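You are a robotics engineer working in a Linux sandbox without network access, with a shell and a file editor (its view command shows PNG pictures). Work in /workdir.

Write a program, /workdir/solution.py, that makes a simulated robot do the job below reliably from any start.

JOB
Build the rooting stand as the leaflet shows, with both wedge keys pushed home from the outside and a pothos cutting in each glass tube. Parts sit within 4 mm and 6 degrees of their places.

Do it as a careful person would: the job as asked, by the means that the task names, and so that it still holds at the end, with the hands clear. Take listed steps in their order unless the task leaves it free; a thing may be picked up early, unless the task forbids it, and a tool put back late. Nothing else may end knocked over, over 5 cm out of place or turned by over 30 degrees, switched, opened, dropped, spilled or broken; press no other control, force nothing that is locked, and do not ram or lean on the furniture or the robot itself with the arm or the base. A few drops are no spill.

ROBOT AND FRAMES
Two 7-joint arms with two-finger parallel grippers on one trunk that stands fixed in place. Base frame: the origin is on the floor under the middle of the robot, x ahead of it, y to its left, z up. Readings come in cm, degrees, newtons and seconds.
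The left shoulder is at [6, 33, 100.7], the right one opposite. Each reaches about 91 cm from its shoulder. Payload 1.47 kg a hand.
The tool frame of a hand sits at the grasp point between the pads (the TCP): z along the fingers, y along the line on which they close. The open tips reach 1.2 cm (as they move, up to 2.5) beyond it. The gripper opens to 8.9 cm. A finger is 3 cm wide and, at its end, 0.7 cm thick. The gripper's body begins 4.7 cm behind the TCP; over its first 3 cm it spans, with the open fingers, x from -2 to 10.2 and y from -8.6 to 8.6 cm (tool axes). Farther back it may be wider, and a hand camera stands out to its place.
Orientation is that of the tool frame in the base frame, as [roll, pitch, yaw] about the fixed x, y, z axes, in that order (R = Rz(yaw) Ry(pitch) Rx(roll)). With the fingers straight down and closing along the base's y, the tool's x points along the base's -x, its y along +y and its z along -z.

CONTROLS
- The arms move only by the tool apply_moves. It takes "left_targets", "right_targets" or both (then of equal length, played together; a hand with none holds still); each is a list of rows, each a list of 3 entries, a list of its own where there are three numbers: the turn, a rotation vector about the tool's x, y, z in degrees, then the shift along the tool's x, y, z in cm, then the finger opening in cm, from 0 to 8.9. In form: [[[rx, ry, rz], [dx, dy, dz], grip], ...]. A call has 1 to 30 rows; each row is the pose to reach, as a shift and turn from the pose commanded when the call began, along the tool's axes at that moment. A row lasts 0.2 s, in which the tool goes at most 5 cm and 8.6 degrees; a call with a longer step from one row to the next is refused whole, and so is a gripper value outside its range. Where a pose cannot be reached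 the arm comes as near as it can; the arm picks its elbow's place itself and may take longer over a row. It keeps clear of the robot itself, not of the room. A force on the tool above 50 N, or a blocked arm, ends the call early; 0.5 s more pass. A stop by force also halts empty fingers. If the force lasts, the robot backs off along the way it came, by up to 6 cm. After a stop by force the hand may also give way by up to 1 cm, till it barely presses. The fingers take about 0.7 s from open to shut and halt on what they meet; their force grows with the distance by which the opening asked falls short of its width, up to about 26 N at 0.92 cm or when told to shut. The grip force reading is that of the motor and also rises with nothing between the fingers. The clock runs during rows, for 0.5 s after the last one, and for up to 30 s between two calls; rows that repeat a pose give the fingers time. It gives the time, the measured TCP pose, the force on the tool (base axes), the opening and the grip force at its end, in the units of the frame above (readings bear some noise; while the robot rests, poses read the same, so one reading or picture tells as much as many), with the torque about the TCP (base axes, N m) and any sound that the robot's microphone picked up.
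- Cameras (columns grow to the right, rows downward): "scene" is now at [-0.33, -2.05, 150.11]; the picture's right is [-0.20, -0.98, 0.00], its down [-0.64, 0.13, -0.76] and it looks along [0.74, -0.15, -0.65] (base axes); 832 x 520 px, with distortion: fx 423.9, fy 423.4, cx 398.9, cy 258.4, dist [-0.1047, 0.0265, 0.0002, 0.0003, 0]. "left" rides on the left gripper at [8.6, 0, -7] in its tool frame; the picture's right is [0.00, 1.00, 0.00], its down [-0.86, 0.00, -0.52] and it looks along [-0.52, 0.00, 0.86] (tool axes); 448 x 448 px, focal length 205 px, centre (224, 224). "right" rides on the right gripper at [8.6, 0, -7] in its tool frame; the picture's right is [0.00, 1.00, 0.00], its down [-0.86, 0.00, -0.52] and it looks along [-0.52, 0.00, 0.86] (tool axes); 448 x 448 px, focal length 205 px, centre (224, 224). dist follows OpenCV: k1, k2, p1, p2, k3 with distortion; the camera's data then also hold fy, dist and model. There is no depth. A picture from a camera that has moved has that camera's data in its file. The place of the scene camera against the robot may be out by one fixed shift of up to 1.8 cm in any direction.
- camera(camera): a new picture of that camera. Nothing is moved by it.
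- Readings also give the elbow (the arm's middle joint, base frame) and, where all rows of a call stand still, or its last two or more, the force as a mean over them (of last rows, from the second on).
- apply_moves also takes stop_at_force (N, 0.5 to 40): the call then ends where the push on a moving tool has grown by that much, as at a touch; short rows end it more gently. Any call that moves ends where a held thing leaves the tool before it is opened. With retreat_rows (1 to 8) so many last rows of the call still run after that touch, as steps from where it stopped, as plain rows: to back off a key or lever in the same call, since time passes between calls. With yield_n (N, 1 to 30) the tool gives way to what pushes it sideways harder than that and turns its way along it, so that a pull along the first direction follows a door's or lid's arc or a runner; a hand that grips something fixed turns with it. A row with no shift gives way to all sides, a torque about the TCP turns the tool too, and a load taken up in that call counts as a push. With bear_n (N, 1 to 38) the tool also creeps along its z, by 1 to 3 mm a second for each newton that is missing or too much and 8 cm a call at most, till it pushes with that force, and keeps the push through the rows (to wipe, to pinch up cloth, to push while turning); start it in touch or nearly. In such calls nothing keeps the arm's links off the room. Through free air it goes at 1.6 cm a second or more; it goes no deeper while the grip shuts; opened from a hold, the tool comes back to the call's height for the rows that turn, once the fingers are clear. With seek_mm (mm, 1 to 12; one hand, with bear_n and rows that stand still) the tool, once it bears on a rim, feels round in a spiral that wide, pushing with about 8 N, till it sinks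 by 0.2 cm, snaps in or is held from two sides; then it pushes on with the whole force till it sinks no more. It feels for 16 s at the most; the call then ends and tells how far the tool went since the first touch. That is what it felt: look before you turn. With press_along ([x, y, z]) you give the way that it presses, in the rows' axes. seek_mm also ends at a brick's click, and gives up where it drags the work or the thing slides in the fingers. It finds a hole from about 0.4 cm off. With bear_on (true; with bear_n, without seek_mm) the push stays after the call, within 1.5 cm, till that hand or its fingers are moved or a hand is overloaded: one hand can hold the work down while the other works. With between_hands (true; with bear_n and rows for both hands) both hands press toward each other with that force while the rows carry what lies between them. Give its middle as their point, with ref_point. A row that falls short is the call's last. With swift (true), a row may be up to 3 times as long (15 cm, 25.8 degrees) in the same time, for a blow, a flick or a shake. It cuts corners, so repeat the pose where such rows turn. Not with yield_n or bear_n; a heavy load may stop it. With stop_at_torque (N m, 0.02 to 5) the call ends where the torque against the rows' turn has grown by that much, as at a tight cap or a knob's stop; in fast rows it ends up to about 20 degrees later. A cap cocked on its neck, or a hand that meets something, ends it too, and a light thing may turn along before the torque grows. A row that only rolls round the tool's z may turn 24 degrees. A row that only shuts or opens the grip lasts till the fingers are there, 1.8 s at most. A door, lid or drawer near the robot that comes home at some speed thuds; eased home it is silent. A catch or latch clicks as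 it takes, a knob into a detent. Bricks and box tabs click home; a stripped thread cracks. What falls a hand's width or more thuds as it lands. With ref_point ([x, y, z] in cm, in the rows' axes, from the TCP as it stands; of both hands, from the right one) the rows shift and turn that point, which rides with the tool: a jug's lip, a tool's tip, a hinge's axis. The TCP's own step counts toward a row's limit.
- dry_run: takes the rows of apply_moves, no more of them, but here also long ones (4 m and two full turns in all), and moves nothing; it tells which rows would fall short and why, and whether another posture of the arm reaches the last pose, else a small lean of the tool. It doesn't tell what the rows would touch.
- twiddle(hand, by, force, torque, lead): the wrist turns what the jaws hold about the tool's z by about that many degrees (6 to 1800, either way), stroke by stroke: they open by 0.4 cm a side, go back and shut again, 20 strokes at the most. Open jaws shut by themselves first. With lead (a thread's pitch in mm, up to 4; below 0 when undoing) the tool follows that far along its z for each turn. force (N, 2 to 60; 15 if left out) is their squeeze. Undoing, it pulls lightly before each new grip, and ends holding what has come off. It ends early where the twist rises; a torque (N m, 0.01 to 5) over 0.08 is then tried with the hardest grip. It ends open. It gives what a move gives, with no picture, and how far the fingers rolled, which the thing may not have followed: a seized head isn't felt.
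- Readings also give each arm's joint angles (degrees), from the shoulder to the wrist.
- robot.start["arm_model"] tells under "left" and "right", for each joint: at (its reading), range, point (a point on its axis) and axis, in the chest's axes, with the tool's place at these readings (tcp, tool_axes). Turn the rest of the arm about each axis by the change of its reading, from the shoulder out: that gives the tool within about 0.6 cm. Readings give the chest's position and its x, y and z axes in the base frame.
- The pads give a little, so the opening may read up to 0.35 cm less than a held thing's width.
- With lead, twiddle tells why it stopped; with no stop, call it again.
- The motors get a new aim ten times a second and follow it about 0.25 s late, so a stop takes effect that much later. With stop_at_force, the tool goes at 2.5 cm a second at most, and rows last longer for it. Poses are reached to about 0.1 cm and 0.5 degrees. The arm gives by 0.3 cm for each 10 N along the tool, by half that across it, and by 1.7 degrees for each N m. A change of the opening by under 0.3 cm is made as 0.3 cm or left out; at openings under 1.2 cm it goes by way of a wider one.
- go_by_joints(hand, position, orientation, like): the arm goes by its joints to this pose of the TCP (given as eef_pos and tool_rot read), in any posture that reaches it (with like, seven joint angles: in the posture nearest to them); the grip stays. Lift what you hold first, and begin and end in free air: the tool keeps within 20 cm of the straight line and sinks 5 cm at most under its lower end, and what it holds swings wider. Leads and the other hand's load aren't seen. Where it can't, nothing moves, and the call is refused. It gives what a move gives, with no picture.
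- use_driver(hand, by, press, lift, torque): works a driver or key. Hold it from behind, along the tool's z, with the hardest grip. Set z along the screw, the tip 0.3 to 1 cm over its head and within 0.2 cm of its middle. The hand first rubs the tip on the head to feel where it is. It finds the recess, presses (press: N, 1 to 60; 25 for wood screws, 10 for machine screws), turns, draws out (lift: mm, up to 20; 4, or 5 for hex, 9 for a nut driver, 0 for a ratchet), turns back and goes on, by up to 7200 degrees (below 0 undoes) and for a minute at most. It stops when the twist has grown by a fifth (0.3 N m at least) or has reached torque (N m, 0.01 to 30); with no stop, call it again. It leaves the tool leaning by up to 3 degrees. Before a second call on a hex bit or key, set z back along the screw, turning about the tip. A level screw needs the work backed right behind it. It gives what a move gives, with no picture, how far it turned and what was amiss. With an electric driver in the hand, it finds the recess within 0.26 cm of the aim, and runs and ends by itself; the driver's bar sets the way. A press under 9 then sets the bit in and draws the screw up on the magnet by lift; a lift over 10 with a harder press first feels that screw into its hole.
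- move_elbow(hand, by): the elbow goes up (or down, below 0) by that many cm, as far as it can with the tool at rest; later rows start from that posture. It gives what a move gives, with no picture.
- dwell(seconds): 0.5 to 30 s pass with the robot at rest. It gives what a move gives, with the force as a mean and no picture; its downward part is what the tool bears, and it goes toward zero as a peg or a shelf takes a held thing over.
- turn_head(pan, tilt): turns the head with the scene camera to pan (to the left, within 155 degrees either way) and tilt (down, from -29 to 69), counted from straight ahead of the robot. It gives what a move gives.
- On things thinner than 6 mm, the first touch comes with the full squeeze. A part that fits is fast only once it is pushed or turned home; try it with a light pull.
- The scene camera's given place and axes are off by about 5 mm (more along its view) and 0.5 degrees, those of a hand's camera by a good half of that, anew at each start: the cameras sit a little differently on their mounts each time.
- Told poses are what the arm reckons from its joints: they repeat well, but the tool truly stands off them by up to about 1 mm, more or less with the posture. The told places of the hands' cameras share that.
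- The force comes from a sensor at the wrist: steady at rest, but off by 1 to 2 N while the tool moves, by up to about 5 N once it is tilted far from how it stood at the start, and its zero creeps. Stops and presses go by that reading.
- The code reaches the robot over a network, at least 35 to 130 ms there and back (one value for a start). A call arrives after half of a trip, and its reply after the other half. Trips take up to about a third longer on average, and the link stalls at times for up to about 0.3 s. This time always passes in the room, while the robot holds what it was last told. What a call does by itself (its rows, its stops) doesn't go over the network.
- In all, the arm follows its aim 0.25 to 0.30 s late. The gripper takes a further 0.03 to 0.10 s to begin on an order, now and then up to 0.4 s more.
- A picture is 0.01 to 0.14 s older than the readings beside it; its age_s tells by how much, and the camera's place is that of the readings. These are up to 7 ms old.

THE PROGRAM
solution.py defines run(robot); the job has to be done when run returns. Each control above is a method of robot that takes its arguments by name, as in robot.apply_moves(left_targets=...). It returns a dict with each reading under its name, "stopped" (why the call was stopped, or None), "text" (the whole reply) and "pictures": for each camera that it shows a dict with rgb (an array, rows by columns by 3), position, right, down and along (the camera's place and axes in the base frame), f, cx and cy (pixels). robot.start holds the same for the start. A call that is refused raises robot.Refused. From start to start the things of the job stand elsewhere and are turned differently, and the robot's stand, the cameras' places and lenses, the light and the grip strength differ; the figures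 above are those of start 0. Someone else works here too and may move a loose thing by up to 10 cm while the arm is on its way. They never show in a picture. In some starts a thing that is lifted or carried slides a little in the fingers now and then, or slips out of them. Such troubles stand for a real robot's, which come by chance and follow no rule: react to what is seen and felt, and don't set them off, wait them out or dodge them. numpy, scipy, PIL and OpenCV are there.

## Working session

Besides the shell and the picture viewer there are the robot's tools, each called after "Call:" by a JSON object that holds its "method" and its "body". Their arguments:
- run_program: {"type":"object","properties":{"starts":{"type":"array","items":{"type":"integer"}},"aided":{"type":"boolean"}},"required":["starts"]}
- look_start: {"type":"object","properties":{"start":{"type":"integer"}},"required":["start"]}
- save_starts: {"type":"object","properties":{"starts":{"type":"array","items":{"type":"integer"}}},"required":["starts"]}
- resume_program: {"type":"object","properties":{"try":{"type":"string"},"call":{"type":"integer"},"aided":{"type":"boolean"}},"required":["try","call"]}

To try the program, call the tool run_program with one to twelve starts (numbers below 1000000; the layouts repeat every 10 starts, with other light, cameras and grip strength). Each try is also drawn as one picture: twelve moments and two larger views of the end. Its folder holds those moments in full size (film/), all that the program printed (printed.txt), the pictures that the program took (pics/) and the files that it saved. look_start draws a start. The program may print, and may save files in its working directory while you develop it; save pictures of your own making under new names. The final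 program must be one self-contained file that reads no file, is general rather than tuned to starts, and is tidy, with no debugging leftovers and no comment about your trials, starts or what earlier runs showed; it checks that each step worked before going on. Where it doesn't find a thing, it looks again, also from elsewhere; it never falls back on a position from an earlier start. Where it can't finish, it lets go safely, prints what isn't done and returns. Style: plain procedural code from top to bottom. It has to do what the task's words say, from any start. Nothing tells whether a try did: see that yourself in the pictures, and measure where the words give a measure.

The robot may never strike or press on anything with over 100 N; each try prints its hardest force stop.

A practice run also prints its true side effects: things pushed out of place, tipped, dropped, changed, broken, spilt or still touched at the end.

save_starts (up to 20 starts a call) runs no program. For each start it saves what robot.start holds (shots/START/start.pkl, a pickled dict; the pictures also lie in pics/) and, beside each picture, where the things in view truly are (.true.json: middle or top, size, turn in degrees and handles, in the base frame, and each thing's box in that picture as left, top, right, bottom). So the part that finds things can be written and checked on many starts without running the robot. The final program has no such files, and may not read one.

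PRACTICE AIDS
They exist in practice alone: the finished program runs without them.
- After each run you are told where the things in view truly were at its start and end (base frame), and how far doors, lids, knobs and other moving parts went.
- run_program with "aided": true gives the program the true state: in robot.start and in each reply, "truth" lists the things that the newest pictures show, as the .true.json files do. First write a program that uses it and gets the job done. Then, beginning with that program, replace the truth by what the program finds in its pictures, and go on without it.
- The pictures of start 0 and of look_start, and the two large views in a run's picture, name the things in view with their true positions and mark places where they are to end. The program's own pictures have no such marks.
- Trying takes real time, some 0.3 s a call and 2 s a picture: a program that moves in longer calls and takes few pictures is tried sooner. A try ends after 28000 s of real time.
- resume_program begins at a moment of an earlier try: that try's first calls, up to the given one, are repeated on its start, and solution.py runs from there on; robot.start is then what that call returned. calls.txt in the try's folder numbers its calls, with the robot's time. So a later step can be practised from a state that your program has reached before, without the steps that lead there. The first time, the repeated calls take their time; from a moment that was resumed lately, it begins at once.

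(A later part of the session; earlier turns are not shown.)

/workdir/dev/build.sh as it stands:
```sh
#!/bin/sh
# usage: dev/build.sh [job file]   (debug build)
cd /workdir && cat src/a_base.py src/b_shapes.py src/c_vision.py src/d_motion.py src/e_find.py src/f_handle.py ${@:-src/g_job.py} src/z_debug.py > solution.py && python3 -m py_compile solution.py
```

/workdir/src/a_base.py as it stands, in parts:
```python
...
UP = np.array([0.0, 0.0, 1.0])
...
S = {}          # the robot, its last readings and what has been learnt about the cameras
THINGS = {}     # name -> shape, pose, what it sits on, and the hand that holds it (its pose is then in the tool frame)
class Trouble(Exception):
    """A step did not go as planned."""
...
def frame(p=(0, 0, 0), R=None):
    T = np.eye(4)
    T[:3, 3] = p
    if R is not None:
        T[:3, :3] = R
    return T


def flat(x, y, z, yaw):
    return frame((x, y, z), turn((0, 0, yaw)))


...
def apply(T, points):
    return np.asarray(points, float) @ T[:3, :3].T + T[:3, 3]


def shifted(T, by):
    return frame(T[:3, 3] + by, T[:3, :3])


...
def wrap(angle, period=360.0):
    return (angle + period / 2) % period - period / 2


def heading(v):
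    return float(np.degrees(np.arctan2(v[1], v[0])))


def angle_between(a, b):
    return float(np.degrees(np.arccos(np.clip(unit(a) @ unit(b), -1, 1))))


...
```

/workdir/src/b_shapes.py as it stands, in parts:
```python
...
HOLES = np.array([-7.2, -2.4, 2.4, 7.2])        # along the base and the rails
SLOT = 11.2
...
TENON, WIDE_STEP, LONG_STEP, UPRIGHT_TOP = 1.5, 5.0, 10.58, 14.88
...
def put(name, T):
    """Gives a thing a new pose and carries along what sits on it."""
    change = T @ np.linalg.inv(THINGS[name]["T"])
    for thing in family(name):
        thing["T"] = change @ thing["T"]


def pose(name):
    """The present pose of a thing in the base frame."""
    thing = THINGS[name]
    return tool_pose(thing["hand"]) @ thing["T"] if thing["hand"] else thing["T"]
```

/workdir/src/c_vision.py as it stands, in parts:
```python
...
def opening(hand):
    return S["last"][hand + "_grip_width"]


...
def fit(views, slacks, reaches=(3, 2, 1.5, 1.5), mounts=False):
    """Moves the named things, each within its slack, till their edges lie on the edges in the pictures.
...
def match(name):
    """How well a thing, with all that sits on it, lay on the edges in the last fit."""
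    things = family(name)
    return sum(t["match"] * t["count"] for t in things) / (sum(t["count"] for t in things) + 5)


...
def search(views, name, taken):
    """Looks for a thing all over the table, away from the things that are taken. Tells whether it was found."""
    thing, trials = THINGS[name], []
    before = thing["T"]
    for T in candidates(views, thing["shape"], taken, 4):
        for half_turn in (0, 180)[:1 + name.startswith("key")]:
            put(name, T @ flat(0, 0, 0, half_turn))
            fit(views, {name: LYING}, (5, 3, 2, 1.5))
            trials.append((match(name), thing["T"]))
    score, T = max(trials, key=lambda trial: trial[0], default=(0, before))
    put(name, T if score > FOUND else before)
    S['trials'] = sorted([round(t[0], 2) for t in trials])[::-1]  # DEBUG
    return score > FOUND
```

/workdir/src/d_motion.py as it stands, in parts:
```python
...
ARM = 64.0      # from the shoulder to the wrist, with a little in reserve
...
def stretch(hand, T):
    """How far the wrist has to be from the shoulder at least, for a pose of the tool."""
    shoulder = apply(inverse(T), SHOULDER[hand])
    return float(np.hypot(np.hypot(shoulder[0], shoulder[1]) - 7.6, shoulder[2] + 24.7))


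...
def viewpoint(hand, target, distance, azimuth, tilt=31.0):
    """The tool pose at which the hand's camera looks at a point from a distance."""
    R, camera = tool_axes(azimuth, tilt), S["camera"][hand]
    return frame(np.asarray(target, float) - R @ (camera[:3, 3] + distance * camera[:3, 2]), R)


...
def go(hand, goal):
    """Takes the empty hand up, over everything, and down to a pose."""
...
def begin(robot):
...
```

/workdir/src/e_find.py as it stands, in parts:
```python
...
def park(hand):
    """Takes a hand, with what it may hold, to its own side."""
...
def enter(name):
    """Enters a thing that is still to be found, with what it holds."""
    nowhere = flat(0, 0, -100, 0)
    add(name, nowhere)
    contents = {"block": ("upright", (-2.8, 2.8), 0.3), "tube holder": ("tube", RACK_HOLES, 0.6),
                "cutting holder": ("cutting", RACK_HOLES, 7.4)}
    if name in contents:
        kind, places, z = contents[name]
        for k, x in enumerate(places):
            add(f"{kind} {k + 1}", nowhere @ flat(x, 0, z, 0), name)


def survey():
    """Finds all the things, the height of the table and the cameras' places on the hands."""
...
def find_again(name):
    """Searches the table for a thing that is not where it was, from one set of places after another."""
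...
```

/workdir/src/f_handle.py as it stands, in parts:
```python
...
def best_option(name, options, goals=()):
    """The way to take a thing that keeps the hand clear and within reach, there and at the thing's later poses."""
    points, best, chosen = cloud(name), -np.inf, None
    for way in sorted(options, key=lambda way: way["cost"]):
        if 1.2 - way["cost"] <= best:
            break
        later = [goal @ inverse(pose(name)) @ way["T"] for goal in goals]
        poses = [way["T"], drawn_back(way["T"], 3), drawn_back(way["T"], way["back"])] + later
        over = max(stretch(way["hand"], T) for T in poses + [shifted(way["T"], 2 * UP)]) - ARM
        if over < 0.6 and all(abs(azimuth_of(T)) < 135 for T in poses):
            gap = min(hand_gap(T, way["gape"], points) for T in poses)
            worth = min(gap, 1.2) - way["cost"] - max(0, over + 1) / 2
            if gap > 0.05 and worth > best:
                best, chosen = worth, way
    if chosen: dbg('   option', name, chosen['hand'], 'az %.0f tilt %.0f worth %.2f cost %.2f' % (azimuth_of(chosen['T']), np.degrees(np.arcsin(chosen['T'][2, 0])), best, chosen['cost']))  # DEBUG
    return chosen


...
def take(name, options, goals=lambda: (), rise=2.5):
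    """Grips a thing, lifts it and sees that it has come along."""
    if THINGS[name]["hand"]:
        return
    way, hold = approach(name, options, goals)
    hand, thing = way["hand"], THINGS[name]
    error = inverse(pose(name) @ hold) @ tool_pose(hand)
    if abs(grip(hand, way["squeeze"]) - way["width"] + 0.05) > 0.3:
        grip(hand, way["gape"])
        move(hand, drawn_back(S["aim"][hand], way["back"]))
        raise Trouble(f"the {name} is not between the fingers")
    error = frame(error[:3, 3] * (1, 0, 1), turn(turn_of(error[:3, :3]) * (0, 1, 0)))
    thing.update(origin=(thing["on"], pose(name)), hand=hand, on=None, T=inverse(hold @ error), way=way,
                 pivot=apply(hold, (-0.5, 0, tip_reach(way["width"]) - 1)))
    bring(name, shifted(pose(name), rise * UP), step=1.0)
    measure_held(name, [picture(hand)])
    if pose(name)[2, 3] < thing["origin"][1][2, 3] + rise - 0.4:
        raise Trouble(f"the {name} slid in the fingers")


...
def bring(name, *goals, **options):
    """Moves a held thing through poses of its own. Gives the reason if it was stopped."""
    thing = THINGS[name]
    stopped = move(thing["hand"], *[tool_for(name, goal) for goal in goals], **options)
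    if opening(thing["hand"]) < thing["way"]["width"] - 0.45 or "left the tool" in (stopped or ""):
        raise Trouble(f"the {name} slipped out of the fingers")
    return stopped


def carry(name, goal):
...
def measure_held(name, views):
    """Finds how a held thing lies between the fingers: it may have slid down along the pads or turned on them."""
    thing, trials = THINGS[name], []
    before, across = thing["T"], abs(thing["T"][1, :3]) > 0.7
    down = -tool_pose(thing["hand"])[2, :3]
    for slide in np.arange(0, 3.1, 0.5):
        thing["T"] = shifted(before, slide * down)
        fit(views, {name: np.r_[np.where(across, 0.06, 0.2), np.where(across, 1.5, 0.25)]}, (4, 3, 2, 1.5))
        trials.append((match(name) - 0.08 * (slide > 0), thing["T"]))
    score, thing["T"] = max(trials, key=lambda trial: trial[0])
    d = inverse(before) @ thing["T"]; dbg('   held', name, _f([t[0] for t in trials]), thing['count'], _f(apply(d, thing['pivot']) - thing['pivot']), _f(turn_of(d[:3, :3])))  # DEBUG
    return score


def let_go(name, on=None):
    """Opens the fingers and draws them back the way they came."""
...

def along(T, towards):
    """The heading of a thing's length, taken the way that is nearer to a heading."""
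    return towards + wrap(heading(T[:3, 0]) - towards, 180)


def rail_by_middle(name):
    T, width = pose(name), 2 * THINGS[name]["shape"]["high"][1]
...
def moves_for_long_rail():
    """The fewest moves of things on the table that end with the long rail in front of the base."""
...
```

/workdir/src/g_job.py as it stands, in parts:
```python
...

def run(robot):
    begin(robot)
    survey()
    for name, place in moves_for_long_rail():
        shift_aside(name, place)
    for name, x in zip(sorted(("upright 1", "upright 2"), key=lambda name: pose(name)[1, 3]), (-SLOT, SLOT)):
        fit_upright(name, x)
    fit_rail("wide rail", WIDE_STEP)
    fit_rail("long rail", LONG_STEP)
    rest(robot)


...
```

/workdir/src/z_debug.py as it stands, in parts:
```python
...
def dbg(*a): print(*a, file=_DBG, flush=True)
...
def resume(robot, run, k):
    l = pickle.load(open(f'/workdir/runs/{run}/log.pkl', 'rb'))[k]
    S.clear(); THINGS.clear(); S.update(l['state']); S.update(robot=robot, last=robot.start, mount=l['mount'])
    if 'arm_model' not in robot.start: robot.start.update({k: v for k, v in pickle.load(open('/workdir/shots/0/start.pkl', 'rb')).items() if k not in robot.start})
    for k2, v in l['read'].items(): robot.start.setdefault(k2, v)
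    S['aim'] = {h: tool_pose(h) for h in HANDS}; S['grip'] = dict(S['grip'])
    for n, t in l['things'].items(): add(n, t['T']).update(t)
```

```bash
cd /workdir && grep -E "tap|end |held|there|option|stopped|left the" runs/009_start32/dbg.txt | cut -c1-200; tail -32 runs/009_start32/dbg.txt | head -14 | cut -c1-330; cat runs/009_start32/calls.txt | tail -3 | cut -c1-300
```

```text
   option wide rail left az -90 tilt 10 worth 0.19 cost 0.10
   there? wide rail 0.90 0.90 278 [-0.06 -0.04  0.02] -0.01
   there? wide rail 0.94 0.94 242 [0.05 0.04 0.03] -0.02
   held wide rail [0.93 0.85 0.17 0.21 0.05 0.07 0.13] 272 [-0.03 -0.01 -0.03] [-0.04 -0.01 -0.07]
   held wide rail [0.95 0.87 0.17 0.20 0.09 0.11 0.14] 272 [-0.00 -0.00 0.00] [0.02 0.02 -0.01]
#40   60.5 move l [62.01 11.37 76.51] e [0.07 0.00 0.17] [-0.0 -0.0 0.1] F [-0.1 0.3 0.0] [-0.10 -0.04 0.02] w 5.62 [15 39 4 97 11 43 -89] elb 120 stopped in row 5 (left hand): the force on the tool c
   there? wide rail 0.94 0.94 278 [-0.01 -0.02  0.04] -0.03
   option long rail left az 0 tilt 45 worth 1.15 cost 0.05
   there? long rail 0.93 0.93 204 [-0.04  0.03  0.01] -0.03
   there? long rail 0.95 0.95 106 [-0.02 -0.    0.  ] 0.06
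   held long rail [0.92 0.85 0.31 0.25 0.22 0.21 0.21] 137 [-0.01 -0.04 -0.02] [-0.05 -0.02 0.18]
   held long rail [0.90 0.82 0.66 0.24 0.22 0.07 0.10] 137 [0.01 -0.01 0.02] [0.12 -0.07 -0.03]
#58   84.1 move l [51.39 20.73 76.84] e [0.00 -0.04 0.17] [-0.1 -0.0 -0.1] F [-0.5 0.6 1.0] [0.03 0.02 -0.06] w 3.74 [74 44 -54 154 -10 -42 51] elb 119 stopped in row 5 (left hand): the force on the t
   there? long rail 0.97 0.97 201 [ 0.04 -0.    0.09] 0.02
   option upright 1 left az -0 tilt 40 worth 0.71 cost 0.40
   there? upright 1 0.79 0.62 51 [ 0.03 -0.02  0.01] 0.80
   there? upright 1 0.73 0.68 45 [-0.04  0.    0.04] -0.65
   held upright 1 [0.76 0.68 0.66 0.46 0.36 0.36 0.32] 43 [-0.01 -0.00 0.03] [0.11 -0.10 0.01]
   there? base 0.95 0.95 198 [-0.02  0.07  0.04] -0.01
   held upright 1 [0.79 0.68 0.55 0.37 0.41 0.36 0.35] 42 [0.01 0.01 0.06] [0.62 -0.09 0.05]
#76  108.9 move l [67.10 -5.82 88.05] e [-0.01 -0.03 0.37] [-0.1 0.3 0.1] F [-0.9 0.6 0.4] [-0.06 0.03 -0.04] w 1.19 [47 37 -17 95 -32 14 57] elb 121 stopped in row 7 (left hand): the force on the too
      tap upright 1 1.5 (0, 0) [-0.09 -0.05 1.31] [-0.14 0.35 0.10]
#78  111.7 move l [67.10 -5.74 88.05] e [-0.01 0.02 0.43] [-0.1 -0.1 0.1] F [-1.0 0.6 0.6] [-0.07 0.05 -0.04] w 1.19 [48 37 -18 96 -33 14 58] elb 121 stopped in row 6 (left hand): the force on the too
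      tap upright 1 1.5 (0, 1) [0.00 0.10 1.38] [-0.05 -0.07 0.13]
#80  114.5 move l [67.10 -5.90 88.05] e [0.02 -0.03 0.51] [0.2 -0.1 -0.1] F [-0.9 0.8 0.6] [-0.08 0.06 -0.06] w 1.19 [48 37 -17 95 -32 14 58] elb 120 stopped in row 6 (left hand): the force on the too
      tap upright 1 1.5 (0, -1) [0.04 -0.07 1.46] [0.17 -0.11 -0.08]
#82  117.5 move l [67.18 -5.82 88.05] e [-0.03 -0.02 0.51] [0.1 -0.1 -0.1] F [-1.0 0.6 0.5] [-0.07 0.03 -0.05] w 1.19 [48 37 -17 95 -32 14 57] elb 120 stopped in row 6 (left hand): the force on the to
      tap upright 1 1.5 (1, 0) [0.07 0.00 1.46] [0.10 -0.10 -0.14]
#84  120.5 move l [67.02 -5.82 88.05] e [0.03 0.02 0.40] [0.2 -0.1 -0.1] F [-0.7 0.8 0.6] [-0.07 0.05 -0.05] w 1.19 [48 37 -18 96 -33 14 58] elb 121 stopped in row 7 (left hand): the force on the tool
      tap upright 1 1.5 (-1, 0) [-0.03 0.06 1.35] [0.17 -0.11 -0.08]
#86  123.4 move l [67.18 -5.74 88.05] e [0.05 0.00 0.55] [-0.3 -0.2 -0.2] F [-0.4 1.0 1.3] [-0.07 -0.04 -0.06] w 1.19 [48 37 -18 96 -32 14 58] elb 121 stopped in row 7 (left hand): the force on the to
      tap upright 1 1.5 (1, 1) [0.17 0.02 1.51] [-0.30 -0.24 -0.17]
      tap upright 1 1.5 (-1, -1) [-0.15 -0.03 0.91] [0.17 0.40 0.26]
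#90  130.1 move l [67.02 -5.90 86.70] e [0.01 -0.02 0.45] [0.2 0.3 0.3] F [-0.2 0.8 1.5] [-0.09 0.03 -0.07] w 1.19 [48 39 -18 95 -32 13 59] elb 120 stopped in row 8 (left hand): the force on the tool 
      end upright 1 [-0.06 0.03 0.04] [0.16 0.30 0.26]
   there? upright 1 0.95 0.80 51 [ 0.02 -0.03 -0.02] -0.09
   option upright 2 left az -0 tilt 10 worth 1.10 cost 0.10
   there? upright 2 0.92 0.84 51 [-0.01  0.03 -0.05] 0.19
   there? upright 2 0.86 0.77 91 [ 0.   -0.02 -0.01] 0.02
   held upright 2 [0.82 0.57 0.56 0.40 0.40 0.52 0.55] 51 [0.01 0.08 -0.10] [-0.26 -0.01 -0.02]
   there? base 0.91 0.91 200 [-0.01 -0.04 -0.  ] 0.19
   held upright 2 [0.81 0.55 0.49 0.38 0.36 0.44 0.53] 51 [-0.00 0.00 -0.00] [-0.05 -0.03 -0.02]
      tap upright 2 1.5 (0, 0) [0.02 0.03 0.98] [0.09 -0.24 -0.17]
      end upright 2 [0.07 0.03 -0.13] [0.09 -0.24 -0.17]
   there? upright 2 0.94 0.86 51 [-0.01  0.04 -0.08] -0.16
   option wide rail left az -99 tilt 20 worth 0.00 cost 0.20
   there? wide rail 0.92 0.92 246 [ 0.01 -0.02 -0.01] 0.06
   there? wide rail 0.96 0.96 222 [0.   0.03 0.02] -0.03
   held wide rail [0.93 0.85 0.26 0.18 0.19 0.09 0.11] 247 [-0.03 -0.01 -0.10] [-0.03 0.04 -0.09]
   there? base 0.86 0.86 53 [ 0.06 -0.13 -0.  ] -0.06
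   held wide rail [0.94 0.86 0.18 0.25 0.12 0.06 0.13] 248 [-0.00 0.00 -0.00] [0.08 0.01 0.01]
      tap wide rail 9.88 (0, 0) [0.03 -0.03 9.35] [-0.06 0.14 -0.04]
      tap wide rail 5.58 (0, 0) [-0.00 -0.03 5.03] [-0.06 0.14 -0.14]
#131  185.3 move l [70.39 4.95 82.22] e [0.04 0.02 0.53] [-0.2 0.2 -0.0] F [0.1 0.3 0.5] [-0.06 0.00 0.00] w 5.62 [15 54 6 61 17 62 -89] elb 113 stopped in row 7 (left hand): the force on the tool cha
      end wide rail [0.04 0.01 0.13] [-0.15 0.16 -0.04]
   there? wide rail 0.82 0.81 227 [-0.02 -0.03  0.12] -0.06
   option long rail left az -90 tilt 20 worth 1.00 cost 0.20
   there? long rail 0.94 0.94 279 [-0.06 -0.01 -0.06] 0.05
   there? long rail 0.93 0.93 206 [0.02 0.   0.04] 0.01
   held long rail [0.92 0.84 0.84 0.16 0.11 0.13 0.12] 246 [-0.02 -0.01 -0.02] [-0.03 0.12 0.22]
#146  202.0 move l [65.40 5.04 93.69] e [-13.40 2.18 -6.69] [-0.2 -0.3 9.0] F [-0.1 0.2 0.2] [-0.01 -0.02 0.00] w 0.0 [20 13 4 121 27 41 -86] elb 128 stopped in row 5 (left hand): the held thing left 
#138  193.6 pic left 033
   there? long rail 0.94 0.94 279 [-0.06 -0.01 -0.06] 0.05
#139  194.7 grip l 5.3 -> 5.33 0.1 [0.1 0.1 0.5] 
#140  195.7 move l [51.97 8.21 79.74] e [-0.00 -0.02 0.05] [0.1 -0.1 -0.3] F [-0.1 0.4 0.2] [-0.04 0.00 0.00] w 5.33  elb 126  
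#141  197.5 move l [51.97 7.18 76.92] e [0.04 -0.01 -0.01] [0.1 -0.1 -0.3] F [-0.1 0.3 0.6] [-0.01 -0.02 0.01] w 5.33  elb 124  
#142  197.5 pic left 034
   there? long rail 0.93 0.93 206 [0.02 0.   0.04] 0.01
#143  199.2 grip l 0.0 -> 4.61 24.6 [-0.1 0.2 0.5] 
#144  200.4 move l [51.99 7.20 79.42] e [-0.07 0.00 -0.04] [-0.0 -0.0 -0.0] F [-0.2 0.3 -0.9] [-0.04 -0.03 0.00] w 4.61  elb 125  
#145  200.4 pic left 035
   held long rail [0.92 0.84 0.84 0.16 0.11 0.13 0.12] 246 [-0.02 -0.01 -0.02] [-0.03 0.12 0.22]
#146  202.0 move l [65.40 5.04 93.69] e [-13.40 2.18 -6.69] [-0.2 -0.3 9.0] F [-0.1 0.2 0.2] [-0.01 -0.02 0.00] w 0.0 [20 13 4 121 27 41 -86] elb 128 stopped in row 5 (left hand): the held thing left the tool; the commanded pose is now the measured one 
Traceback (most recent call last):
  File "solution.py", line 1230, in run
144 200.4 s apply_moves
145 200.5 s camera
146 202.0 s apply_moves
```

View /workdir/runs/009_start32/film.png

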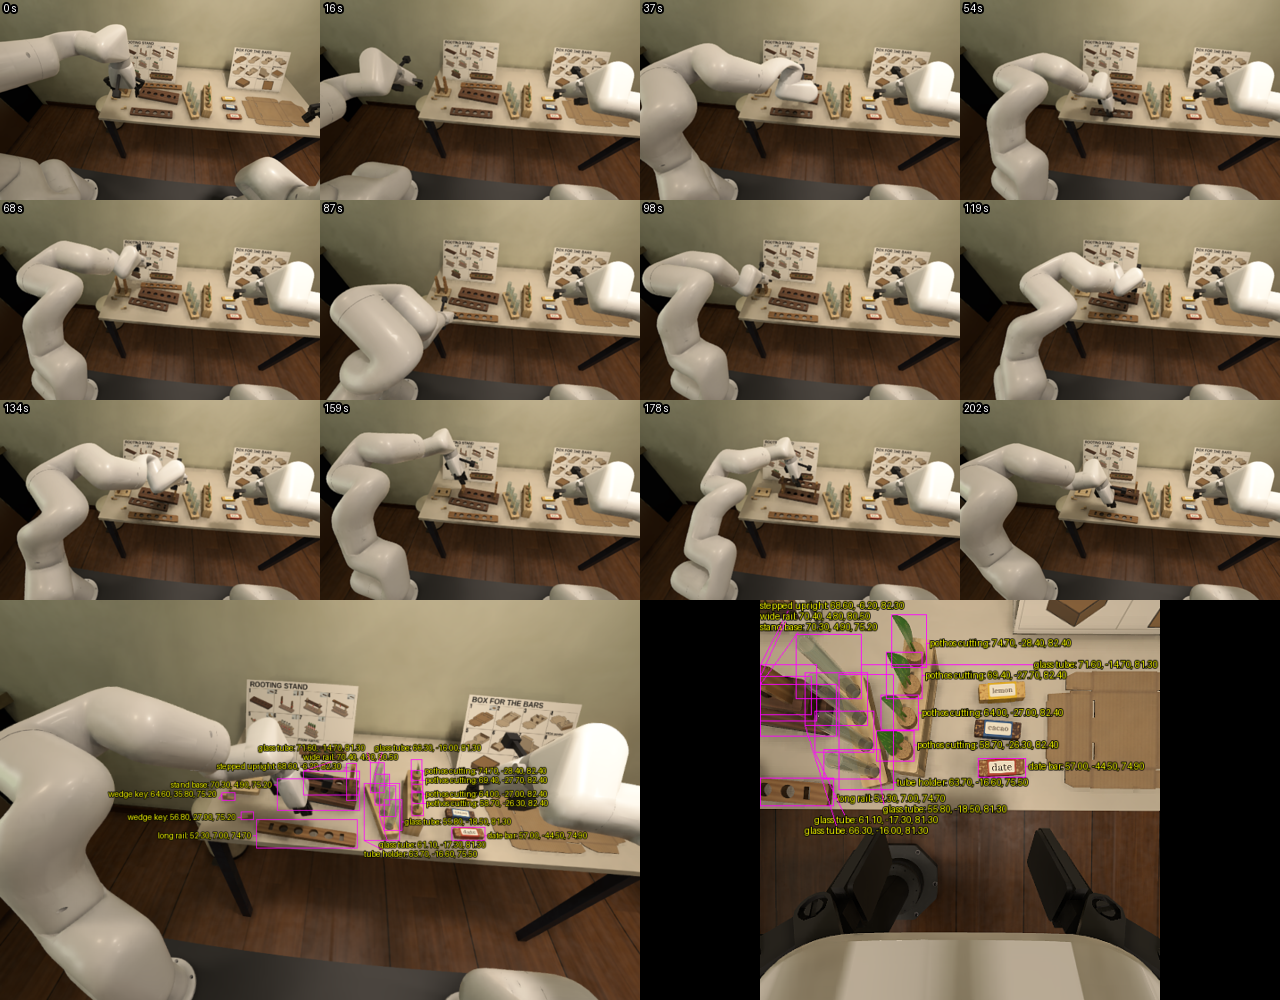

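```bash
cd /workdir && python3 - <<'E'
p='src/f_handle.py'; s=open(p).read()
s=s.replace("""    if pose(name)[2, 3] < thing["origin"][1][2, 3] + rise - 0.4:
        raise Trouble(f"the {name} slid in the fingers")
""","""    on, origin = thing["origin"]
    if pose(name)[2, 3] < origin[2, 3] + rise - 0.45:
        bring(name, shifted(origin, -0.1 * UP), step=0.15, stop_at_force=2.5)
        let_go(name, on)
        put(name, origin)
        raise Trouble(f"the {name} slid in the fingers and was put back")
""")
s=s.replace("""    if opening(thing["hand"]) < thing["way"]["width"] - 0.45 or "left the tool" in (stopped or ""):
        raise Trouble(f"the {name} slipped out of the fingers")
""","""    if opening(thing["hand"]) < thing["way"]["width"] - 0.45 or "left the tool" in (stopped or ""):
        let_go(name)
        thing["lost"] = True
        raise Trouble(f"the {name} slipped out of the fingers")
""")
s=s.replace("""    for slide in np.arange(0, 3.1, 0.5):
        thing["T"] = shifted(before, slide * down)
        fit(views, {name: np.r_[np.where(across, 0.06, 0.2), np.where(across, 1.5, 0.25)]}, (4, 3, 2, 1.5))
        trials.append((match(name) - 0.08 * (slide > 0), thing["T"]))
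""","""    for slide, swing in [(0, 0.15)] + [(slide, 2.0) for slide in np.arange(0, 3.1, 0.5)]:
        thing["T"] = shifted(before, slide * down)
        fit(views, {name: np.r_[np.where(across, 0.06, 0.2), np.where(across, swing, 0.15)]}, (4, 3, 2, 1.5))
        trials.append((match(name) - 0.08 * (swing > 1) - 0.03 * (slide > 0), thing["T"]))
""")
open(p,'w').write(s)

p='src/c_vision.py'; s=open(p).read()
s=s.replace("""        for half_turn in (0, 180)[:1 + name.startswith("key")]:
            put(name, T @ flat(0, 0, 0, half_turn))
""","""        for half_turn in (0, 180)[:1 + name.startswith("key")]:
            put(name, flat(*T[:3, 3], along(T, heading(before[:3, 0])) + half_turn))
""")
open(p,'w').write(s)

p='src/a_base.py'; s=open(p).read()
s=s.replace("""def angle_between""","""def along(T, towards):
    \"\"\"The heading of a thing's length, taken the way that is nearer to a heading.\"\"\"
    return towards + wrap(heading(T[:3, 0]) - towards, 180)


def angle_between""")
open(p,'w').write(s)
p='src/f_handle.py'; s=open(p).read()
s=s.replace("""def along(T, towards):
    \"\"\"The heading of a thing's length, taken the way that is nearer to a heading.\"\"\"
    return towards + wrap(heading(T[:3, 0]) - towards, 180)


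""","")
open(p,'w').write(s)
p='src/e_find.py'; s=open(p).read()
s=s.replace("nowhere = flat(0, 0, -100, 0)","nowhere = flat(0, 0, -100, 0 if \"holder\" in name else 90)")
open(p,'w').write(s)

p='src/g_job.py'; s=open(p).read()
i=s.index("def run(robot):")
s=s[:i]+'''def recover(name):
    """Finds a part that has slipped out of the fingers."""
    thing = THINGS[name]
    if thing.get("lost"):
        thing["on"], thing["T"] = thing["origin"]
        if thing["on"] is None:
            find_again(name)
        thing["lost"] = False


def attempt(step, name, *arguments):
    for _ in range(5):
        try:
            recover(name)
            return step(name, *arguments)
        except Trouble as trouble:
            print(trouble)
            dbg('TROUBLE', trouble)  # DEBUG
    raise Trouble(f"the {name} is not in its place")


def run(robot):
    begin(robot)
    survey()
    for name, place in moves_for_long_rail():
        attempt(shift_aside, name, place)
    for name, x in zip(sorted(("upright 1", "upright 2"), key=lambda name: pose(name)[1, 3]), (-SLOT, SLOT)):
        attempt(fit_upright, name, x)
    attempt(fit_rail, "wide rail", WIDE_STEP)
    attempt(fit_rail, "long rail", LONG_STEP)
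    rest(robot)


def rest(robot):
    for name, side in zip(sorted(("key 1", "key 2"), key=lambda name: pose(name)[1, 0]), (-1, 1)):
        attempt(fit_key, name, side)
        attempt(press_key, name, side)
    rest2(robot)


def rest2(robot):
    park("right")
    go("left", viewpoint("left", apply(pose("base"), (2, 0, 18)), 30, -90, 85) @ frame((0, 0, -5)))
    S["spare"] = True
    for kind, step in (("tube", fit_tube), ("cutting", fit_cutting)):
        for name, x in zip(sorted((f"{kind} {k}" for k in (1, 2, 3, 4)), key=lambda name: pose(name)[0, 3]), HOLES[::-1]):
            attempt(step, name, x)
    park("right")
'''
open(p,'w').write(s)
E
dev/build.sh
cat > dev/g.sh <<'E'
#!/bin/sh
# usage: dev/g.sh run [from-pattern]  compact log
f=$(ls -d /workdir/runs/$1*|head -1)/dbg.txt
sed -n "/${2:-.}/,\$p" $f | grep -E "tap|end |held|there|option|TROUBLE|grip . [0-2].*->|Error|line |pic|\['" | grep -v "grip . 2.6" | sed -E 's/ e \[.*stopped/ stopped/' | cut -c1-${3:-130}
E
chmod +x dev/g.sh
```

```text
(no output)
```

Call:
{"method": "run_program", "body": {"starts": [32], "aided": true}}

```text
start 32: the program ran to its end; ended at 232 s after 163 calls; force stops 0; side effects: root key0 is still touched; picture: runs/010_start32/film.png
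truly, at the start (base frame, cm): stand base middle [70.3, 4.9, 75.2], turned -99.0 degrees; stepped upright middle [71.3, 33.9, 81.7], turned -91.0 degrees; wedge key middle [56.8, 27.0, 75.2], turned -78.0 degrees; stepped upright middle [71.2, 28.3, 81.7], turned -91.0 degrees; wedge key middle [64.6, 35.8, 75.2], turned 91.0 degrees; wide rail middle [55.0, 8.4, 74.7], turned -90.0 degrees; long rail middle [81.0, 4.0, 74.7], turned -90.0 degrees; glass tube middle [55.8, -18.5, 81.3], turned -77.0 degrees; pothos cutting middle [58.7, -26.3, 82.4], turned -27.0 degrees; glass tube middle [61.1, -17.3, 81.3], turned -77.0 degrees; pothos cutting middle [64.0, -27.0, 82.4], turned 13.0 degrees; glass tube middle [66.3, -16.0, 81.3], turned -77.0 degrees; pothos cutting middle [69.4, -27.7, 82.4], turned -12.0 degrees; glass tube middle [71.6, -14.7, 81.3], turned -77.0 degrees; pothos cutting middle [74.7, -28.4, 82.4], turned 3.0 degrees; brown box right front ear middle [54.9, -61.3, 74.1], turned to -0.0 degrees (shut 90.0, open 0.0)
truly, at the end (base frame, cm): stand base middle [70.3, 4.9, 75.2], turned -99.0 degrees; stepped upright middle [72.0, 16.0, 82.3], turned -99.0 degrees; wedge key middle [56.3, 26.5, 91.0], turned -78.0 degrees; stepped upright middle [68.6, -6.1, 82.3], turned -99.0 degrees; wedge key middle [64.6, 35.8, 75.2], turned 91.0 degrees; wide rail middle [70.4, 4.9, 80.5], turned -99.0 degrees; long rail middle [70.3, 4.9, 86.2], turned -99.0 degrees; glass tube middle [55.8, -18.5, 81.3], turned -77.0 degrees; glass tube middle [61.1, -17.3, 81.3], turned -77.0 degrees; glass tube middle [66.3, -16.0, 81.3], turned -77.0 degrees; glass tube middle [71.6, -14.7, 81.3], turned -77.0 degrees; slotted block middle [71.2, 31.1, 74.9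], turned -91.0 degrees; rooting stand leaflet middle [95.9, 14.3, 87.3], turned -92.0 degrees; tube holder middle [63.7, -16.6, 75.5], turned -77.0 degrees
truly, parts that move: brown box right front ear turns from 90 (shut) to 0 (open) degrees: -0 at the start, -0 to -0 on the way, -0 at the end
the key 1 could not be carried to its place
the key 1 could not be carried to its place
the key 1 could not be carried to its place
the key 1 could not be carried to its place
the key 1 could not be carried to its place
Traceback (most recent call last):
  File "solution.py", line 1262, in run
    try: _run(_Spy(robot))
         ~~~~^^^^^^^^^^^^^
  File "solution.py", line 1204, in run
    rest(robot)
    ~~~~^^^^^^^
  File "solution.py", line 1209, in rest
    attempt(fit_key, name, side)
    ~~~~~~~^^^^^^^^^^^^^^^^^^^^^
  File "solution.py", line 1192, in attempt
    raise Trouble(f"the {name} is not in its place")
<run_path>.Trouble: the key 1 is not in its place
```

```bash
cd /workdir && dev/g.sh 010 | grep -v pic | grep -E "tap|end|held|TROUBLE|option"; sed -n '/option key/,$p' runs/010_start32/dbg.txt | head -30 | cut -c1-420
```

```text
   option wide rail left az -90 tilt 10 worth 0.20 cost 0.10
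   held wide rail [0.94 0.87 0.84 0.16 0.19 0.08 0.10 0.10] 263 [-0.02 -0.02 -0.01] [-0.02 0.05 0.07]
   held wide rail [0.94 0.86 0.82 0.18 0.17 0.03 0.08 0.11] 263 [-0.00 -0.00 0.00] [0.00 0.04 -0.02]
   option long rail left az 0 tilt 45 worth 1.15 cost 0.05
   held long rail [0.92 0.84 0.81 0.28 0.23 0.18 0.15 0.05] 136 [0.01 0.00 -0.07] [0.00 0.05 -0.20]
   held long rail [0.93 0.86 0.83 0.52 0.23 0.17 0.13 0.10] 136 [0.00 -0.00 -0.00] [-0.01 0.01 -0.03]
   option upright 1 left az -0 tilt 40 worth 0.71 cost 0.40
   held upright 1 [0.78 0.70 0.73 0.61 0.39 0.36 0.27 0.27] 43 [0.03 -0.00 0.03] [0.02 0.02 -0.01]
   held upright 1 [0.74 0.72 0.63 0.49 0.33 0.31 0.33 0.22] 43 [0.00 -0.00 0.00] [0.06 0.03 -0.01]
      tap upright 1 1.5 (0, 0) [-0.06 0.03 0.93] [0.04 0.07 -0.21]
      end upright 1 [0.00 -0.02 0.03] [0.02 -0.03 -0.11]
   option upright 2 left az -0 tilt 10 worth 1.10 cost 0.10
   held upright 2 [0.84 0.74 0.62 0.61 0.38 0.37 0.47 0.51] 55 [0.03 -0.01 -0.01] [0.03 0.04 -0.01]
   held upright 2 [0.79 0.69 0.60 0.57 0.35 0.34 0.50 0.41] 55 [0.00 -0.03 0.03] [0.03 0.02 -0.01]
      tap upright 2 1.5 (0, 0) [0.11 -0.05 1.20] [-0.31 -0.22 -0.15]
      tap upright 2 1.5 (0, 1) [-0.12 0.09 1.47] [0.17 0.32 -0.19]
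      tap upright 2 1.5 (0, -1) [0.10 -0.04 0.98] [0.17 -0.38 0.33]
      end upright 2 [0.09 0.03 -0.02] [0.20 -0.19 0.33]
   option wide rail left az -99 tilt 20 worth 0.09 cost 0.20
   held wide rail [0.94 0.86 0.83 0.22 0.15 0.07 0.09 0.12] 246 [-0.02 -0.02 -0.02] [0.01 0.05 -0.07]
   held wide rail [0.96 0.88 0.85 0.85 0.65 0.20 0.14 0.08] 242 [0.00 0.00 -0.54] [0.03 -0.21 -0.00]
      tap wide rail 9.88 (0, 0) [-0.01 0.06 9.38] [0.13 0.02 -0.18]
      tap wide rail 5.58 (0, 0) [0.01 0.01 5.01] [0.23 0.00 -0.18]
      end wide rail [0.01 0.01 0.07] [0.03 0.03 -0.18]
   option long rail left az -90 tilt 20 worth 1.00 cost 0.20
   held long rail [0.92 0.84 0.81 0.81 0.20 0.10 0.04 0.11] 246 [-0.01 -0.02 -0.04] [-0.01 0.06 0.02]
   held long rail [0.92 0.84 0.81 0.24 0.19 0.09 0.02 0.04] 244 [0.00 0.00 -0.01] [0.04 0.09 0.00]
      tap long rail 4.300000000000001 (0, 0) [0.01 0.02 3.77] [-0.10 -0.06 0.15]
      end long rail [0.04 0.04 0.09] [-0.10 -0.06 0.15]
   option key 1 right az 101 tilt 21 worth -0.76 cost 0.21
   option key 1 right az 101 tilt 21 worth -0.76 cost 0.21
   held key 1 [0.77 0.78 0.66 0.56 0.42 0.50 0.58 0.58] 40 [-0.03 -0.03 0.12] [-0.01 -1.73 0.01]
TROUBLE the key 1 could not be carried to its place
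TROUBLE the key 1 could not be carried to its place
TROUBLE the key 1 could not be carried to its place
TROUBLE the key 1 could not be carried to its place
TROUBLE the key 1 could not be carried to its place
   option key 1 right az 101 tilt 21 worth -0.76 cost 0.21
   option key 1 right az 101 tilt 21 worth -0.76 cost 0.21
#148  213.0 travel l [47.00 36.00 102.92] e [-0.10 0.00 -0.02] [-0.1 -0.2 -0.3] F [-0.3 0.4 0.8] [-0.06 0.02 -0.03] w 5.33 [-1 -35 -4 150 1 34 -6] elb 127  
#149  216.0 travel r [56.51 20.23 95.92] e [0.00 0.10 -0.04] [-0.2 -0.2 0.2] F [0.5 -0.1 -0.3] [0.02 0.07 0.04] w 8.89 [40 51 4 47 15 71 -63] elb 114  
#150  218.4 move r [57.91 21.71 83.64] e [0.03 0.07 0.01] [-0.2 -0.2 0.1] F [0.4 0.1 -0.2] [0.00 0.06 0.03] w 8.89  elb 109  
#151  218.4 pic right 038
   there? key 1 0.88 0.88 47 [ 0.01 -0.07 -0.02] 0.94
#152  219.7 grip r 2.6 -> 2.56 0.0 [0.8 0.2 -0.1] 
#153  220.9 move r [57.72 23.06 79.89] e [-0.02 0.03 0.06] [0.2 0.2 -0.0] F [0.7 -0.2 -0.2] [0.05 0.10 0.03] w 2.56  elb 106  
#154  222.9 move r [57.50 24.11 77.09] e [0.02 -0.04 0.01] [0.2 0.2 -0.0] F [0.6 -0.3 -0.1] [0.05 0.10 0.03] w 2.56  elb 102  
#155  222.9 pic right 039
   there? key 1 0.88 0.88 52 [-0.01 -0.03  0.  ] 0.26
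#156  224.0 grip r 0.0 -> 1.19 24.4 [0.7 -0.1 0.2] 
#157  225.2 move r [57.53 24.07 79.62] e [0.06 -0.04 0.03] [-0.1 0.1 -0.1] F [0.3 0.4 0.2] [-0.06 0.03 0.02] w 1.19  elb 104  
#158  225.2 pic right 040
   held key 1 [0.77 0.78 0.66 0.56 0.42 0.50 0.58 0.58] 40 [-0.03 -0.03 0.12] [-0.01 -1.73 0.01]
#159  227.2 move r [67.50 -13.82 90.85] e [-10.13 37.73 -2.54] [-1.6 -0.2 20.3] F [0.8 0.1 0.0] [-0.01 0.11 0.04] w 1.19 [42 74 7 19 12 76 -60] elb 103 fell short 
TROUBLE the key 1 could not be carried to its place
#160  229.1 move r [67.50 -13.82 90.85] e [-10.25 37.70 -1.02] [-1.4 -0.4 20.2] F [0.6 -0.1 -0.1] [0.03 0.08 0.02] w 1.19 [40 69 13 26 6 74 -60] elb 106 fell short 
TROUBLE the key 1 could not be carried to its place
#161  230.1 move r [67.50 -13.82 90.85] e [-10.34 37.59 -0.09] [-1.4 -0.4 20.2] F [0.7 0.2 0.2] [-0.02 0.07 0.03] w 1.19 [40 68 13 27 6 74 -59] elb 106 fell short 
TROUBLE the key 1 could not be carried to its place
#162  231.2 move r [67.50 -13.82 90.85] e [-10.50 37.39 1.25] [-1.4 -0.4 20.2] F [0.4 -0.1 0.0] [0.02 0.06 0.01] w 1.19 [40 69 13 23 6 77 -59] elb 106 fell short 
TROUBLE the key 1 could not be carried to its place
#163  232.3 move r [67.50 -13.82 90.85] e [-10.61 37.33 1.98] [-1.3 -0.5 20.2] F [0.7 0.2 0.1] [-0.03 0.09 0.04] w 1.19 [39 66 17 27 3 76 -58] elb 108 fell short 
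TROUBLE the key 1 could not be carried to its place
Traceback (most recent call last):
  File "solution.py", line 1262, in run
    try: _run(_Spy(robot))
         ~~~~^^^^^^^^^^^^^
```

```bash
cd /workdir && python3 - <<'E'
p='src/f_handle.py'; s=open(p).read()
s=s.replace("""        over = max(stretch(way["hand"], T) for T in poses + [shifted(way["T"], 2 * UP)]) - ARM
""","""        lifted = shifted(way["T"], max(T[2, 3] - way["T"][2, 3] + 2 for T in later + poses[:1]) * UP)
        over = max(stretch(way["hand"], T) for T in poses + [lifted]) - ARM
""")
open(p,'w').write(s)
E
grep "pic left 037" runs/010_start32/dbg.txt
cat > dev/r.py <<'E'
def run(robot):
    resume(robot, '010_start32', 37)
    rest(robot)
E
dev/build.sh src/g_job.py dev/r.py
```

```text
#147  210.0 pic left 037
```

Call:
{"method": "resume_program", "body": {"try": "010_start32", "call": 147, "aided": true}}

```text
start 32: the program ran to its end; ended at 561 s after 291 calls; force stops 0; side effects: root tube3 is still touched; picture: runs/011_start32/film.png
truly, at the start (base frame, cm): stand base middle [70.3, 4.9, 75.2], turned -99.0 degrees; stepped upright middle [71.3, 33.9, 81.7], turned -91.0 degrees; wedge key middle [56.8, 27.0, 75.2], turned -78.0 degrees; stepped upright middle [71.2, 28.3, 81.7], turned -91.0 degrees; wedge key middle [64.6, 35.8, 75.2], turned 91.0 degrees; wide rail middle [55.0, 8.4, 74.7], turned -90.0 degrees; long rail middle [81.0, 4.0, 74.7], turned -90.0 degrees; glass tube middle [55.8, -18.5, 81.3], turned -77.0 degrees; pothos cutting middle [58.7, -26.3, 82.4], turned -27.0 degrees; glass tube middle [61.1, -17.3, 81.3], turned -77.0 degrees; pothos cutting middle [64.0, -27.0, 82.4], turned 13.0 degrees; glass tube middle [66.3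, -16.0, 81.3], turned -77.0 degrees; pothos cutting middle [69.4, -27.7, 82.4], turned -12.0 degrees; glass tube middle [71.6, -14.7, 81.3], turned -77.0 degrees; pothos cutting middle [74.7, -28.4, 82.4], turned 3.0 degrees; brown box right front ear middle [54.9, -61.3, 74.1], turned to -0.0 degrees (shut 90.0, open 0.0)
truly, at the end (base frame, cm): stand base middle [70.2, 4.2, 75.2], turned -98.0 degrees; stepped upright middle [71.6, 15.3, 82.3], turned -98.0 degrees; wedge key middle [68.5, -8.2, 88.1], turned -97.0 degrees; stepped upright middle [68.7, -6.9, 82.3], turned -97.0 degrees; wedge key middle [71.7, 15.9, 88.1], turned 83.0 degrees; wide rail middle [70.2, 4.2, 80.5], turned -97.0 degrees; long rail middle [70.1, 4.2, 86.2], turned -97.0 degrees; glass tube middle [71.1, 11.3, 81.5], turned -101.0 degrees; pothos cutting middle [58.7, -26.3, 82.4], turned -27.0 degrees; glass tube middle [70.5, 6.6, 81.5], turned -99.0 degrees; pothos cutting middle [64.0, -27.0, 82.4], turned 13.0 degrees; glass tube middle [69.8, 1.8, 81.5], turned -99.0 degrees; pothos cutting middle [69.4, -27.7, 82.4], turned -12.0 degrees; glass tube middle [69.3, -2.1, 93.6], turned -97.0 degrees; pothos cutting middle [74.7, -28.4, 82.4], turned 3.0 degrees; slotted block middle [71.2, 31.1, 74.9], turned -91.0 degrees
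truly, parts that move: brown box right front ear turns from 90 (shut) to 0 (open) degrees: -0 at the start, -0 to -0 on the way, -0 at the end
the tube 1 slid in the fingers and was put back
the tube 4 does not go in
the tube 4 does not go in
the tube 4 does not go in
the tube 4 does not go in
the tube 4 does not go in
Traceback (most recent call last):
  File "solution.py", line 1266, in run
    try: _run(_Spy(robot))
         ~~~~^^^^^^^^^^^^^
  File "solution.py", line 1225, in run
    rest(robot)
    ~~~~^^^^^^^
  File "solution.py", line 1212, in rest
    rest2(robot)
    ~~~~~^^^^^^^
  File "solution.py", line 1221, in rest2
    attempt(step, name, x)
    ~~~~~~~^^^^^^^^^^^^^^^
  File "solution.py", line 1193, in attempt
    raise Trouble(f"the {name} is not in its place")
<run_path>.Trouble: the tube 4 is not in its place
```

```bash
cd /workdir && sed -n '/option key 1 right/,/option key 2/p' runs/011_start32/dbg.txt | sed -E 's/stopped in row.*changed by/STOP/; s/ elb [0-9]+//' | cut -c1-200 | tail -42
```

```text
   there? key 1 0.91 0.91 64 [ 0.09 -0.02 -0.01] -0.53
#23  243.4 grip r 2.6 -> 2.56 0.1 [0.8 0.1 0.0] 
#24  244.4 move r [55.91 2.48 79.71] e [0.02 -0.02 0.01] [0.1 0.1 -0.1] F [0.6 0.1 0.5] [0.00 0.10 0.00] w 2.56   
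#25  246.2 move r [55.91 2.48 76.71] e [0.03 -0.04 -0.05] [0.1 0.1 -0.1] F [0.8 0.1 0.1] [-0.01 0.11 -0.01] w 2.56   
#26  246.2 pic right 006
   there? key 1 0.85 0.85 68 [-0.   -0.02 -0.01] 0.07
#27  247.6 grip r 0.0 -> 1.19 24.6 [0.8 0.1 0.1] 
#28  248.8 move r [55.93 2.43 79.16] e [-0.07 -0.02 -0.05] [0.0 0.1 0.0] F [0.6 0.2 0.0] [-0.04 0.09 -0.01] w 1.19   
#29  248.8 pic right 007
   held key 1 [0.70 0.64 0.46 0.30 0.29 0.22 0.10 0.16] 58 [0.03 -0.04 -0.03] [0.01 0.01 -0.01]
#30  253.6 move r [67.62 -12.99 90.57] e [-0.03 -0.01 -0.05] [-0.1 -0.3 0.1] F [0.5 -0.1 0.4] [0.00 0.08 0.00] w 1.19   
#31  253.6 pic right 008
   there? base 0.75 0.75 47 [0.07 0.04 0.16] 0.09
   held key 1 [0.72 0.62 0.73 0.29 0.19 0.26 0.14 0.27] 21 [-0.34 0.02 0.27] [-0.02 -0.03 0.02]
#32  254.7 move r [67.89 -11.61 89.67] e [-0.03 -0.04 -0.07] [-0.1 -0.2 -0.1] F [0.6 0.0 0.0] [0.01 0.09 -0.01] w 1.19   
#33  254.7 pic right 009
#34  256.8 move r [68.04 -10.62 89.67] e [-0.06 -0.03 -0.04] [-0.1 -0.2 0.0] F [0.7 0.0 0.2] [0.00 0.10 0.00] w 1.19   
#35  256.8 pic right 010
#36  258.9 move r [68.19 -9.64 89.62] e [-0.01 -0.03 -0.01] [-0.1 -0.2 0.0] F [0.7 -0.2 0.0] [0.05 0.16 0.02] w 1.19   
#37  258.9 pic right 011
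#38  260.6 move r [68.30 -8.94 89.52] e [-0.06 -0.42 0.05] [-0.1 -0.2 0.0] F [0.7 -0.2 0.4] [-0.01 0.13 0.00] w 1.19 [21 44 -0 66 0 70 -60] STOP as much as was asked; the commanded pose now lies on th
#39  260.6 pic right 012
      end key 1 [-0.07 -0.52 0.10]
#40  261.8 grip r 2.6 -> 2.63 0.1 [0.8 0.0 0.3] 
#41  263.6 move r [68.21 -9.37 96.57] e [0.02 -0.01 -0.04] [0.0 0.0 0.0] F [0.6 -0.1 0.2] [0.02 0.10 -0.01] w 2.63   
#42  263.6 pic right 013
   there? key 1 0.76 0.62 42 [-0.02  0.01 -0.04] 0.15
#43  266.7 travel r [65.76 -6.91 96.11] e [0.04 -0.05 -0.01] [0.2 0.1 0.0] F [1.0 0.0 0.3] [0.00 0.14 -0.01] w 2.63 [30 22 -3 97 -19 42 48]  
#44  267.8 grip r 4.45 -> 4.43 0.2 [0.9 -0.1 0.3] 
#45  267.8 pic right 014
   there? base 0.87 0.87 107 [0.04 0.03 0.06] 0.06
#46  270.9 move r [68.33 -7.26 90.74] e [-0.04 -0.01 -0.01] [0.1 0.1 0.0] F [0.6 0.1 0.4] [-0.02 0.11 -0.02] w 4.43   
#47  270.9 pic right 015
#48  272.0 grip r 3.25 -> 3.24 0.5 [0.7 0.3 0.4] 
#49  277.6 grip r 0 -> 2.81 25.3 [0.9 1.2 0.8] 
#50  277.6 pic right 016
#51  278.5 grip r 0 -> 2.81 24.9 [0.9 1.0 0.7] 
#52  279.5 grip r 3.93 -> 3.89 0.1 [0.6 0.3 0.1] 
#53  280.9 move r [65.82 -6.88 96.18] e [-0.00 -0.04 -0.01] [0.2 0.1 0.1] F [0.7 0.1 0.3] [-0.02 0.10 -0.03] w 3.89   
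#54  280.9 pic right 017
   there? base 0.88 0.88 106 [ 0.01 -0.01  0.03] -0.15
   option key 2 left az -89 tilt 0 worth 0.15 cost 0.00
```

```bash
cd /workdir && sed -n '/option key 2/,/option tube/p' runs/011_start32/dbg.txt | sed -E 's/stopped in row.*changed by/STOP/; s/ elb [0-9]+//' | cut -c1-200 | tail -42
```

```text
#60  289.2 move l [64.62 38.06 79.74] e [-0.06 0.01 -0.01] [0.1 0.2 0.0] F [0.3 0.3 0.5] [-0.04 0.04 -0.01] w 2.63   
#61  291.1 move l [64.62 38.06 76.74] e [-0.06 -0.03 -0.06] [0.1 0.2 -0.1] F [0.1 0.2 0.6] [-0.03 0.02 0.00] w 2.63   
#62  291.1 pic left 019
   there? key 2 0.75 0.75 68 [-0.05 -0.12  0.02] 0.36
#63  292.2 grip l 0.0 -> 1.19 24.9 [0.3 0.2 0.7] 
#64  293.5 move l [64.55 38.03 79.20] e [-0.01 0.03 -0.01] [0.0 0.0 -0.0] F [0.1 0.2 0.4] [-0.03 0.02 0.00] w 1.19   
#65  293.5 pic left 020
   held key 2 [0.73 0.69 0.45 0.26 0.19 0.19 0.13 0.17] 59 [0.11 -0.03 -0.05] [0.00 0.01 0.00]
#66  298.0 move l [73.13 22.70 90.78] e [-0.07 0.03 -0.01] [-0.1 -0.2 0.1] F [0.3 -0.1 0.8] [0.00 0.05 0.01] w 1.19   
#67  298.0 pic left 021
   there? base 0.71 0.71 51 [-0.08  0.02 -0.08] -0.18
   held key 2 [0.61 0.74 0.43 0.30 0.26 0.20 0.29 0.26] 25 [0.12 0.03 -0.09] [-0.00 -2.00 -0.01]
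#68  299.1 move l [72.87 20.96 90.01] e [-0.04 -0.03 -0.04] [0.2 -0.0 -0.1] F [0.1 0.1 0.2] [-0.03 0.02 -0.01] w 1.19   
#69  299.1 pic left 022
#70  301.2 move l [72.72 19.98 90.01] e [-0.01 0.01 -0.04] [0.2 -0.0 -0.1] F [0.3 0.5 0.3] [-0.02 0.04 -0.01] w 1.19   
#71  301.2 pic left 023
#72  303.0 move l [72.57 18.99 89.96] e [0.03 0.53 -0.06] [0.3 -0.0 -0.1] F [0.4 0.9 -0.2] [0.02 0.03 -0.01] w 1.19 [7 48 7 58 -4 74 -86] STOP as much as was asked; the commanded pose now lies on the 
#73  303.0 pic left 024
#74  304.4 move l [72.46 18.30 89.86] e [0.16 1.17 0.03] [0.2 -0.0 -0.1] F [0.3 1.4 -0.2] [0.06 0.03 -0.02] w 1.19 [7 48 7 58 -4 74 -86] STOP as much as was asked; the commanded pose now lies on the r
#75  304.4 pic left 025
      end key 2 [0.17 1.28 0.08]
#76  305.5 grip l 2.6 -> 2.63 0.1 [0.2 -0.1 0.4] 
#77  307.1 move l [72.66 19.67 96.89] e [-0.04 0.08 0.03] [0.0 0.0 0.0] F [0.3 -0.1 0.1] [0.01 0.03 -0.02] w 2.63   
#78  307.1 pic left 026
   there? key 2 0.70 0.70 48 [-0.02 -0.01 -0.07] 0.00
#79  310.0 travel l [69.50 17.70 96.06] e [-0.04 -0.01 0.02] [0.1 -0.1 0.2] F [0.0 0.3 0.6] [-0.04 0.03 -0.03] w 2.63 [16 20 -2 102 -3 34 8]  
#80  311.0 grip l 5.22 -> 5.26 0.1 [-0.2 0.4 0.7] 
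#81  311.0 pic left 027
   there? base 0.85 0.85 106 [0.03 0.04 0.02] 0.17
#82  314.2 move l [72.00 17.36 90.64] e [0.01 0.04 0.03] [0.1 -0.1 -0.0] F [-0.2 0.4 0.7] [-0.05 0.01 -0.02] w 5.26   
#83  314.2 pic left 028
#84  315.3 grip l 4.02 -> 4.03 0.1 [-0.2 0.4 0.7] 
#85  320.9 grip l 0 -> 2.81 24.9 [-0.3 -1.2 0.8] 
#86  320.9 pic left 029
#87  321.8 grip l 0 -> 2.81 24.8 [-0.2 -1.1 0.9] 
#88  323.0 grip l 3.93 -> 3.92 0.1 [-0.1 0.3 0.7] 
#89  324.2 move l [69.49 17.74 96.08] e [-0.11 -0.05 -0.13] [-0.1 0.0 0.0] F [-0.1 0.2 0.1] [-0.02 0.00 -0.01] w 3.92   
#90  324.2 pic left 030
   there? base 0.86 0.86 106 [-0.01  0.09 -0.09] 0.06
#91  325.1 move r [47.00 -36.00 102.92] e [0.02 -0.02 -0.05] [0.1 -0.1 0.1] F [0.7 0.3 0.2] [-0.03 0.11 -0.04] w 3.89   
#92  328.5 travel l [70.76 29.98 101.02] e [-0.04 0.01 -0.00] [-0.1 0.1 0.2] F [-1.3 0.7 0.4] [0.05 -0.03 0.19] w 3.92 [-27 56 14 59 68 101 -115]  
   option tube 1 right az 13 tilt 50 worth 0.17 cost 0.00
```

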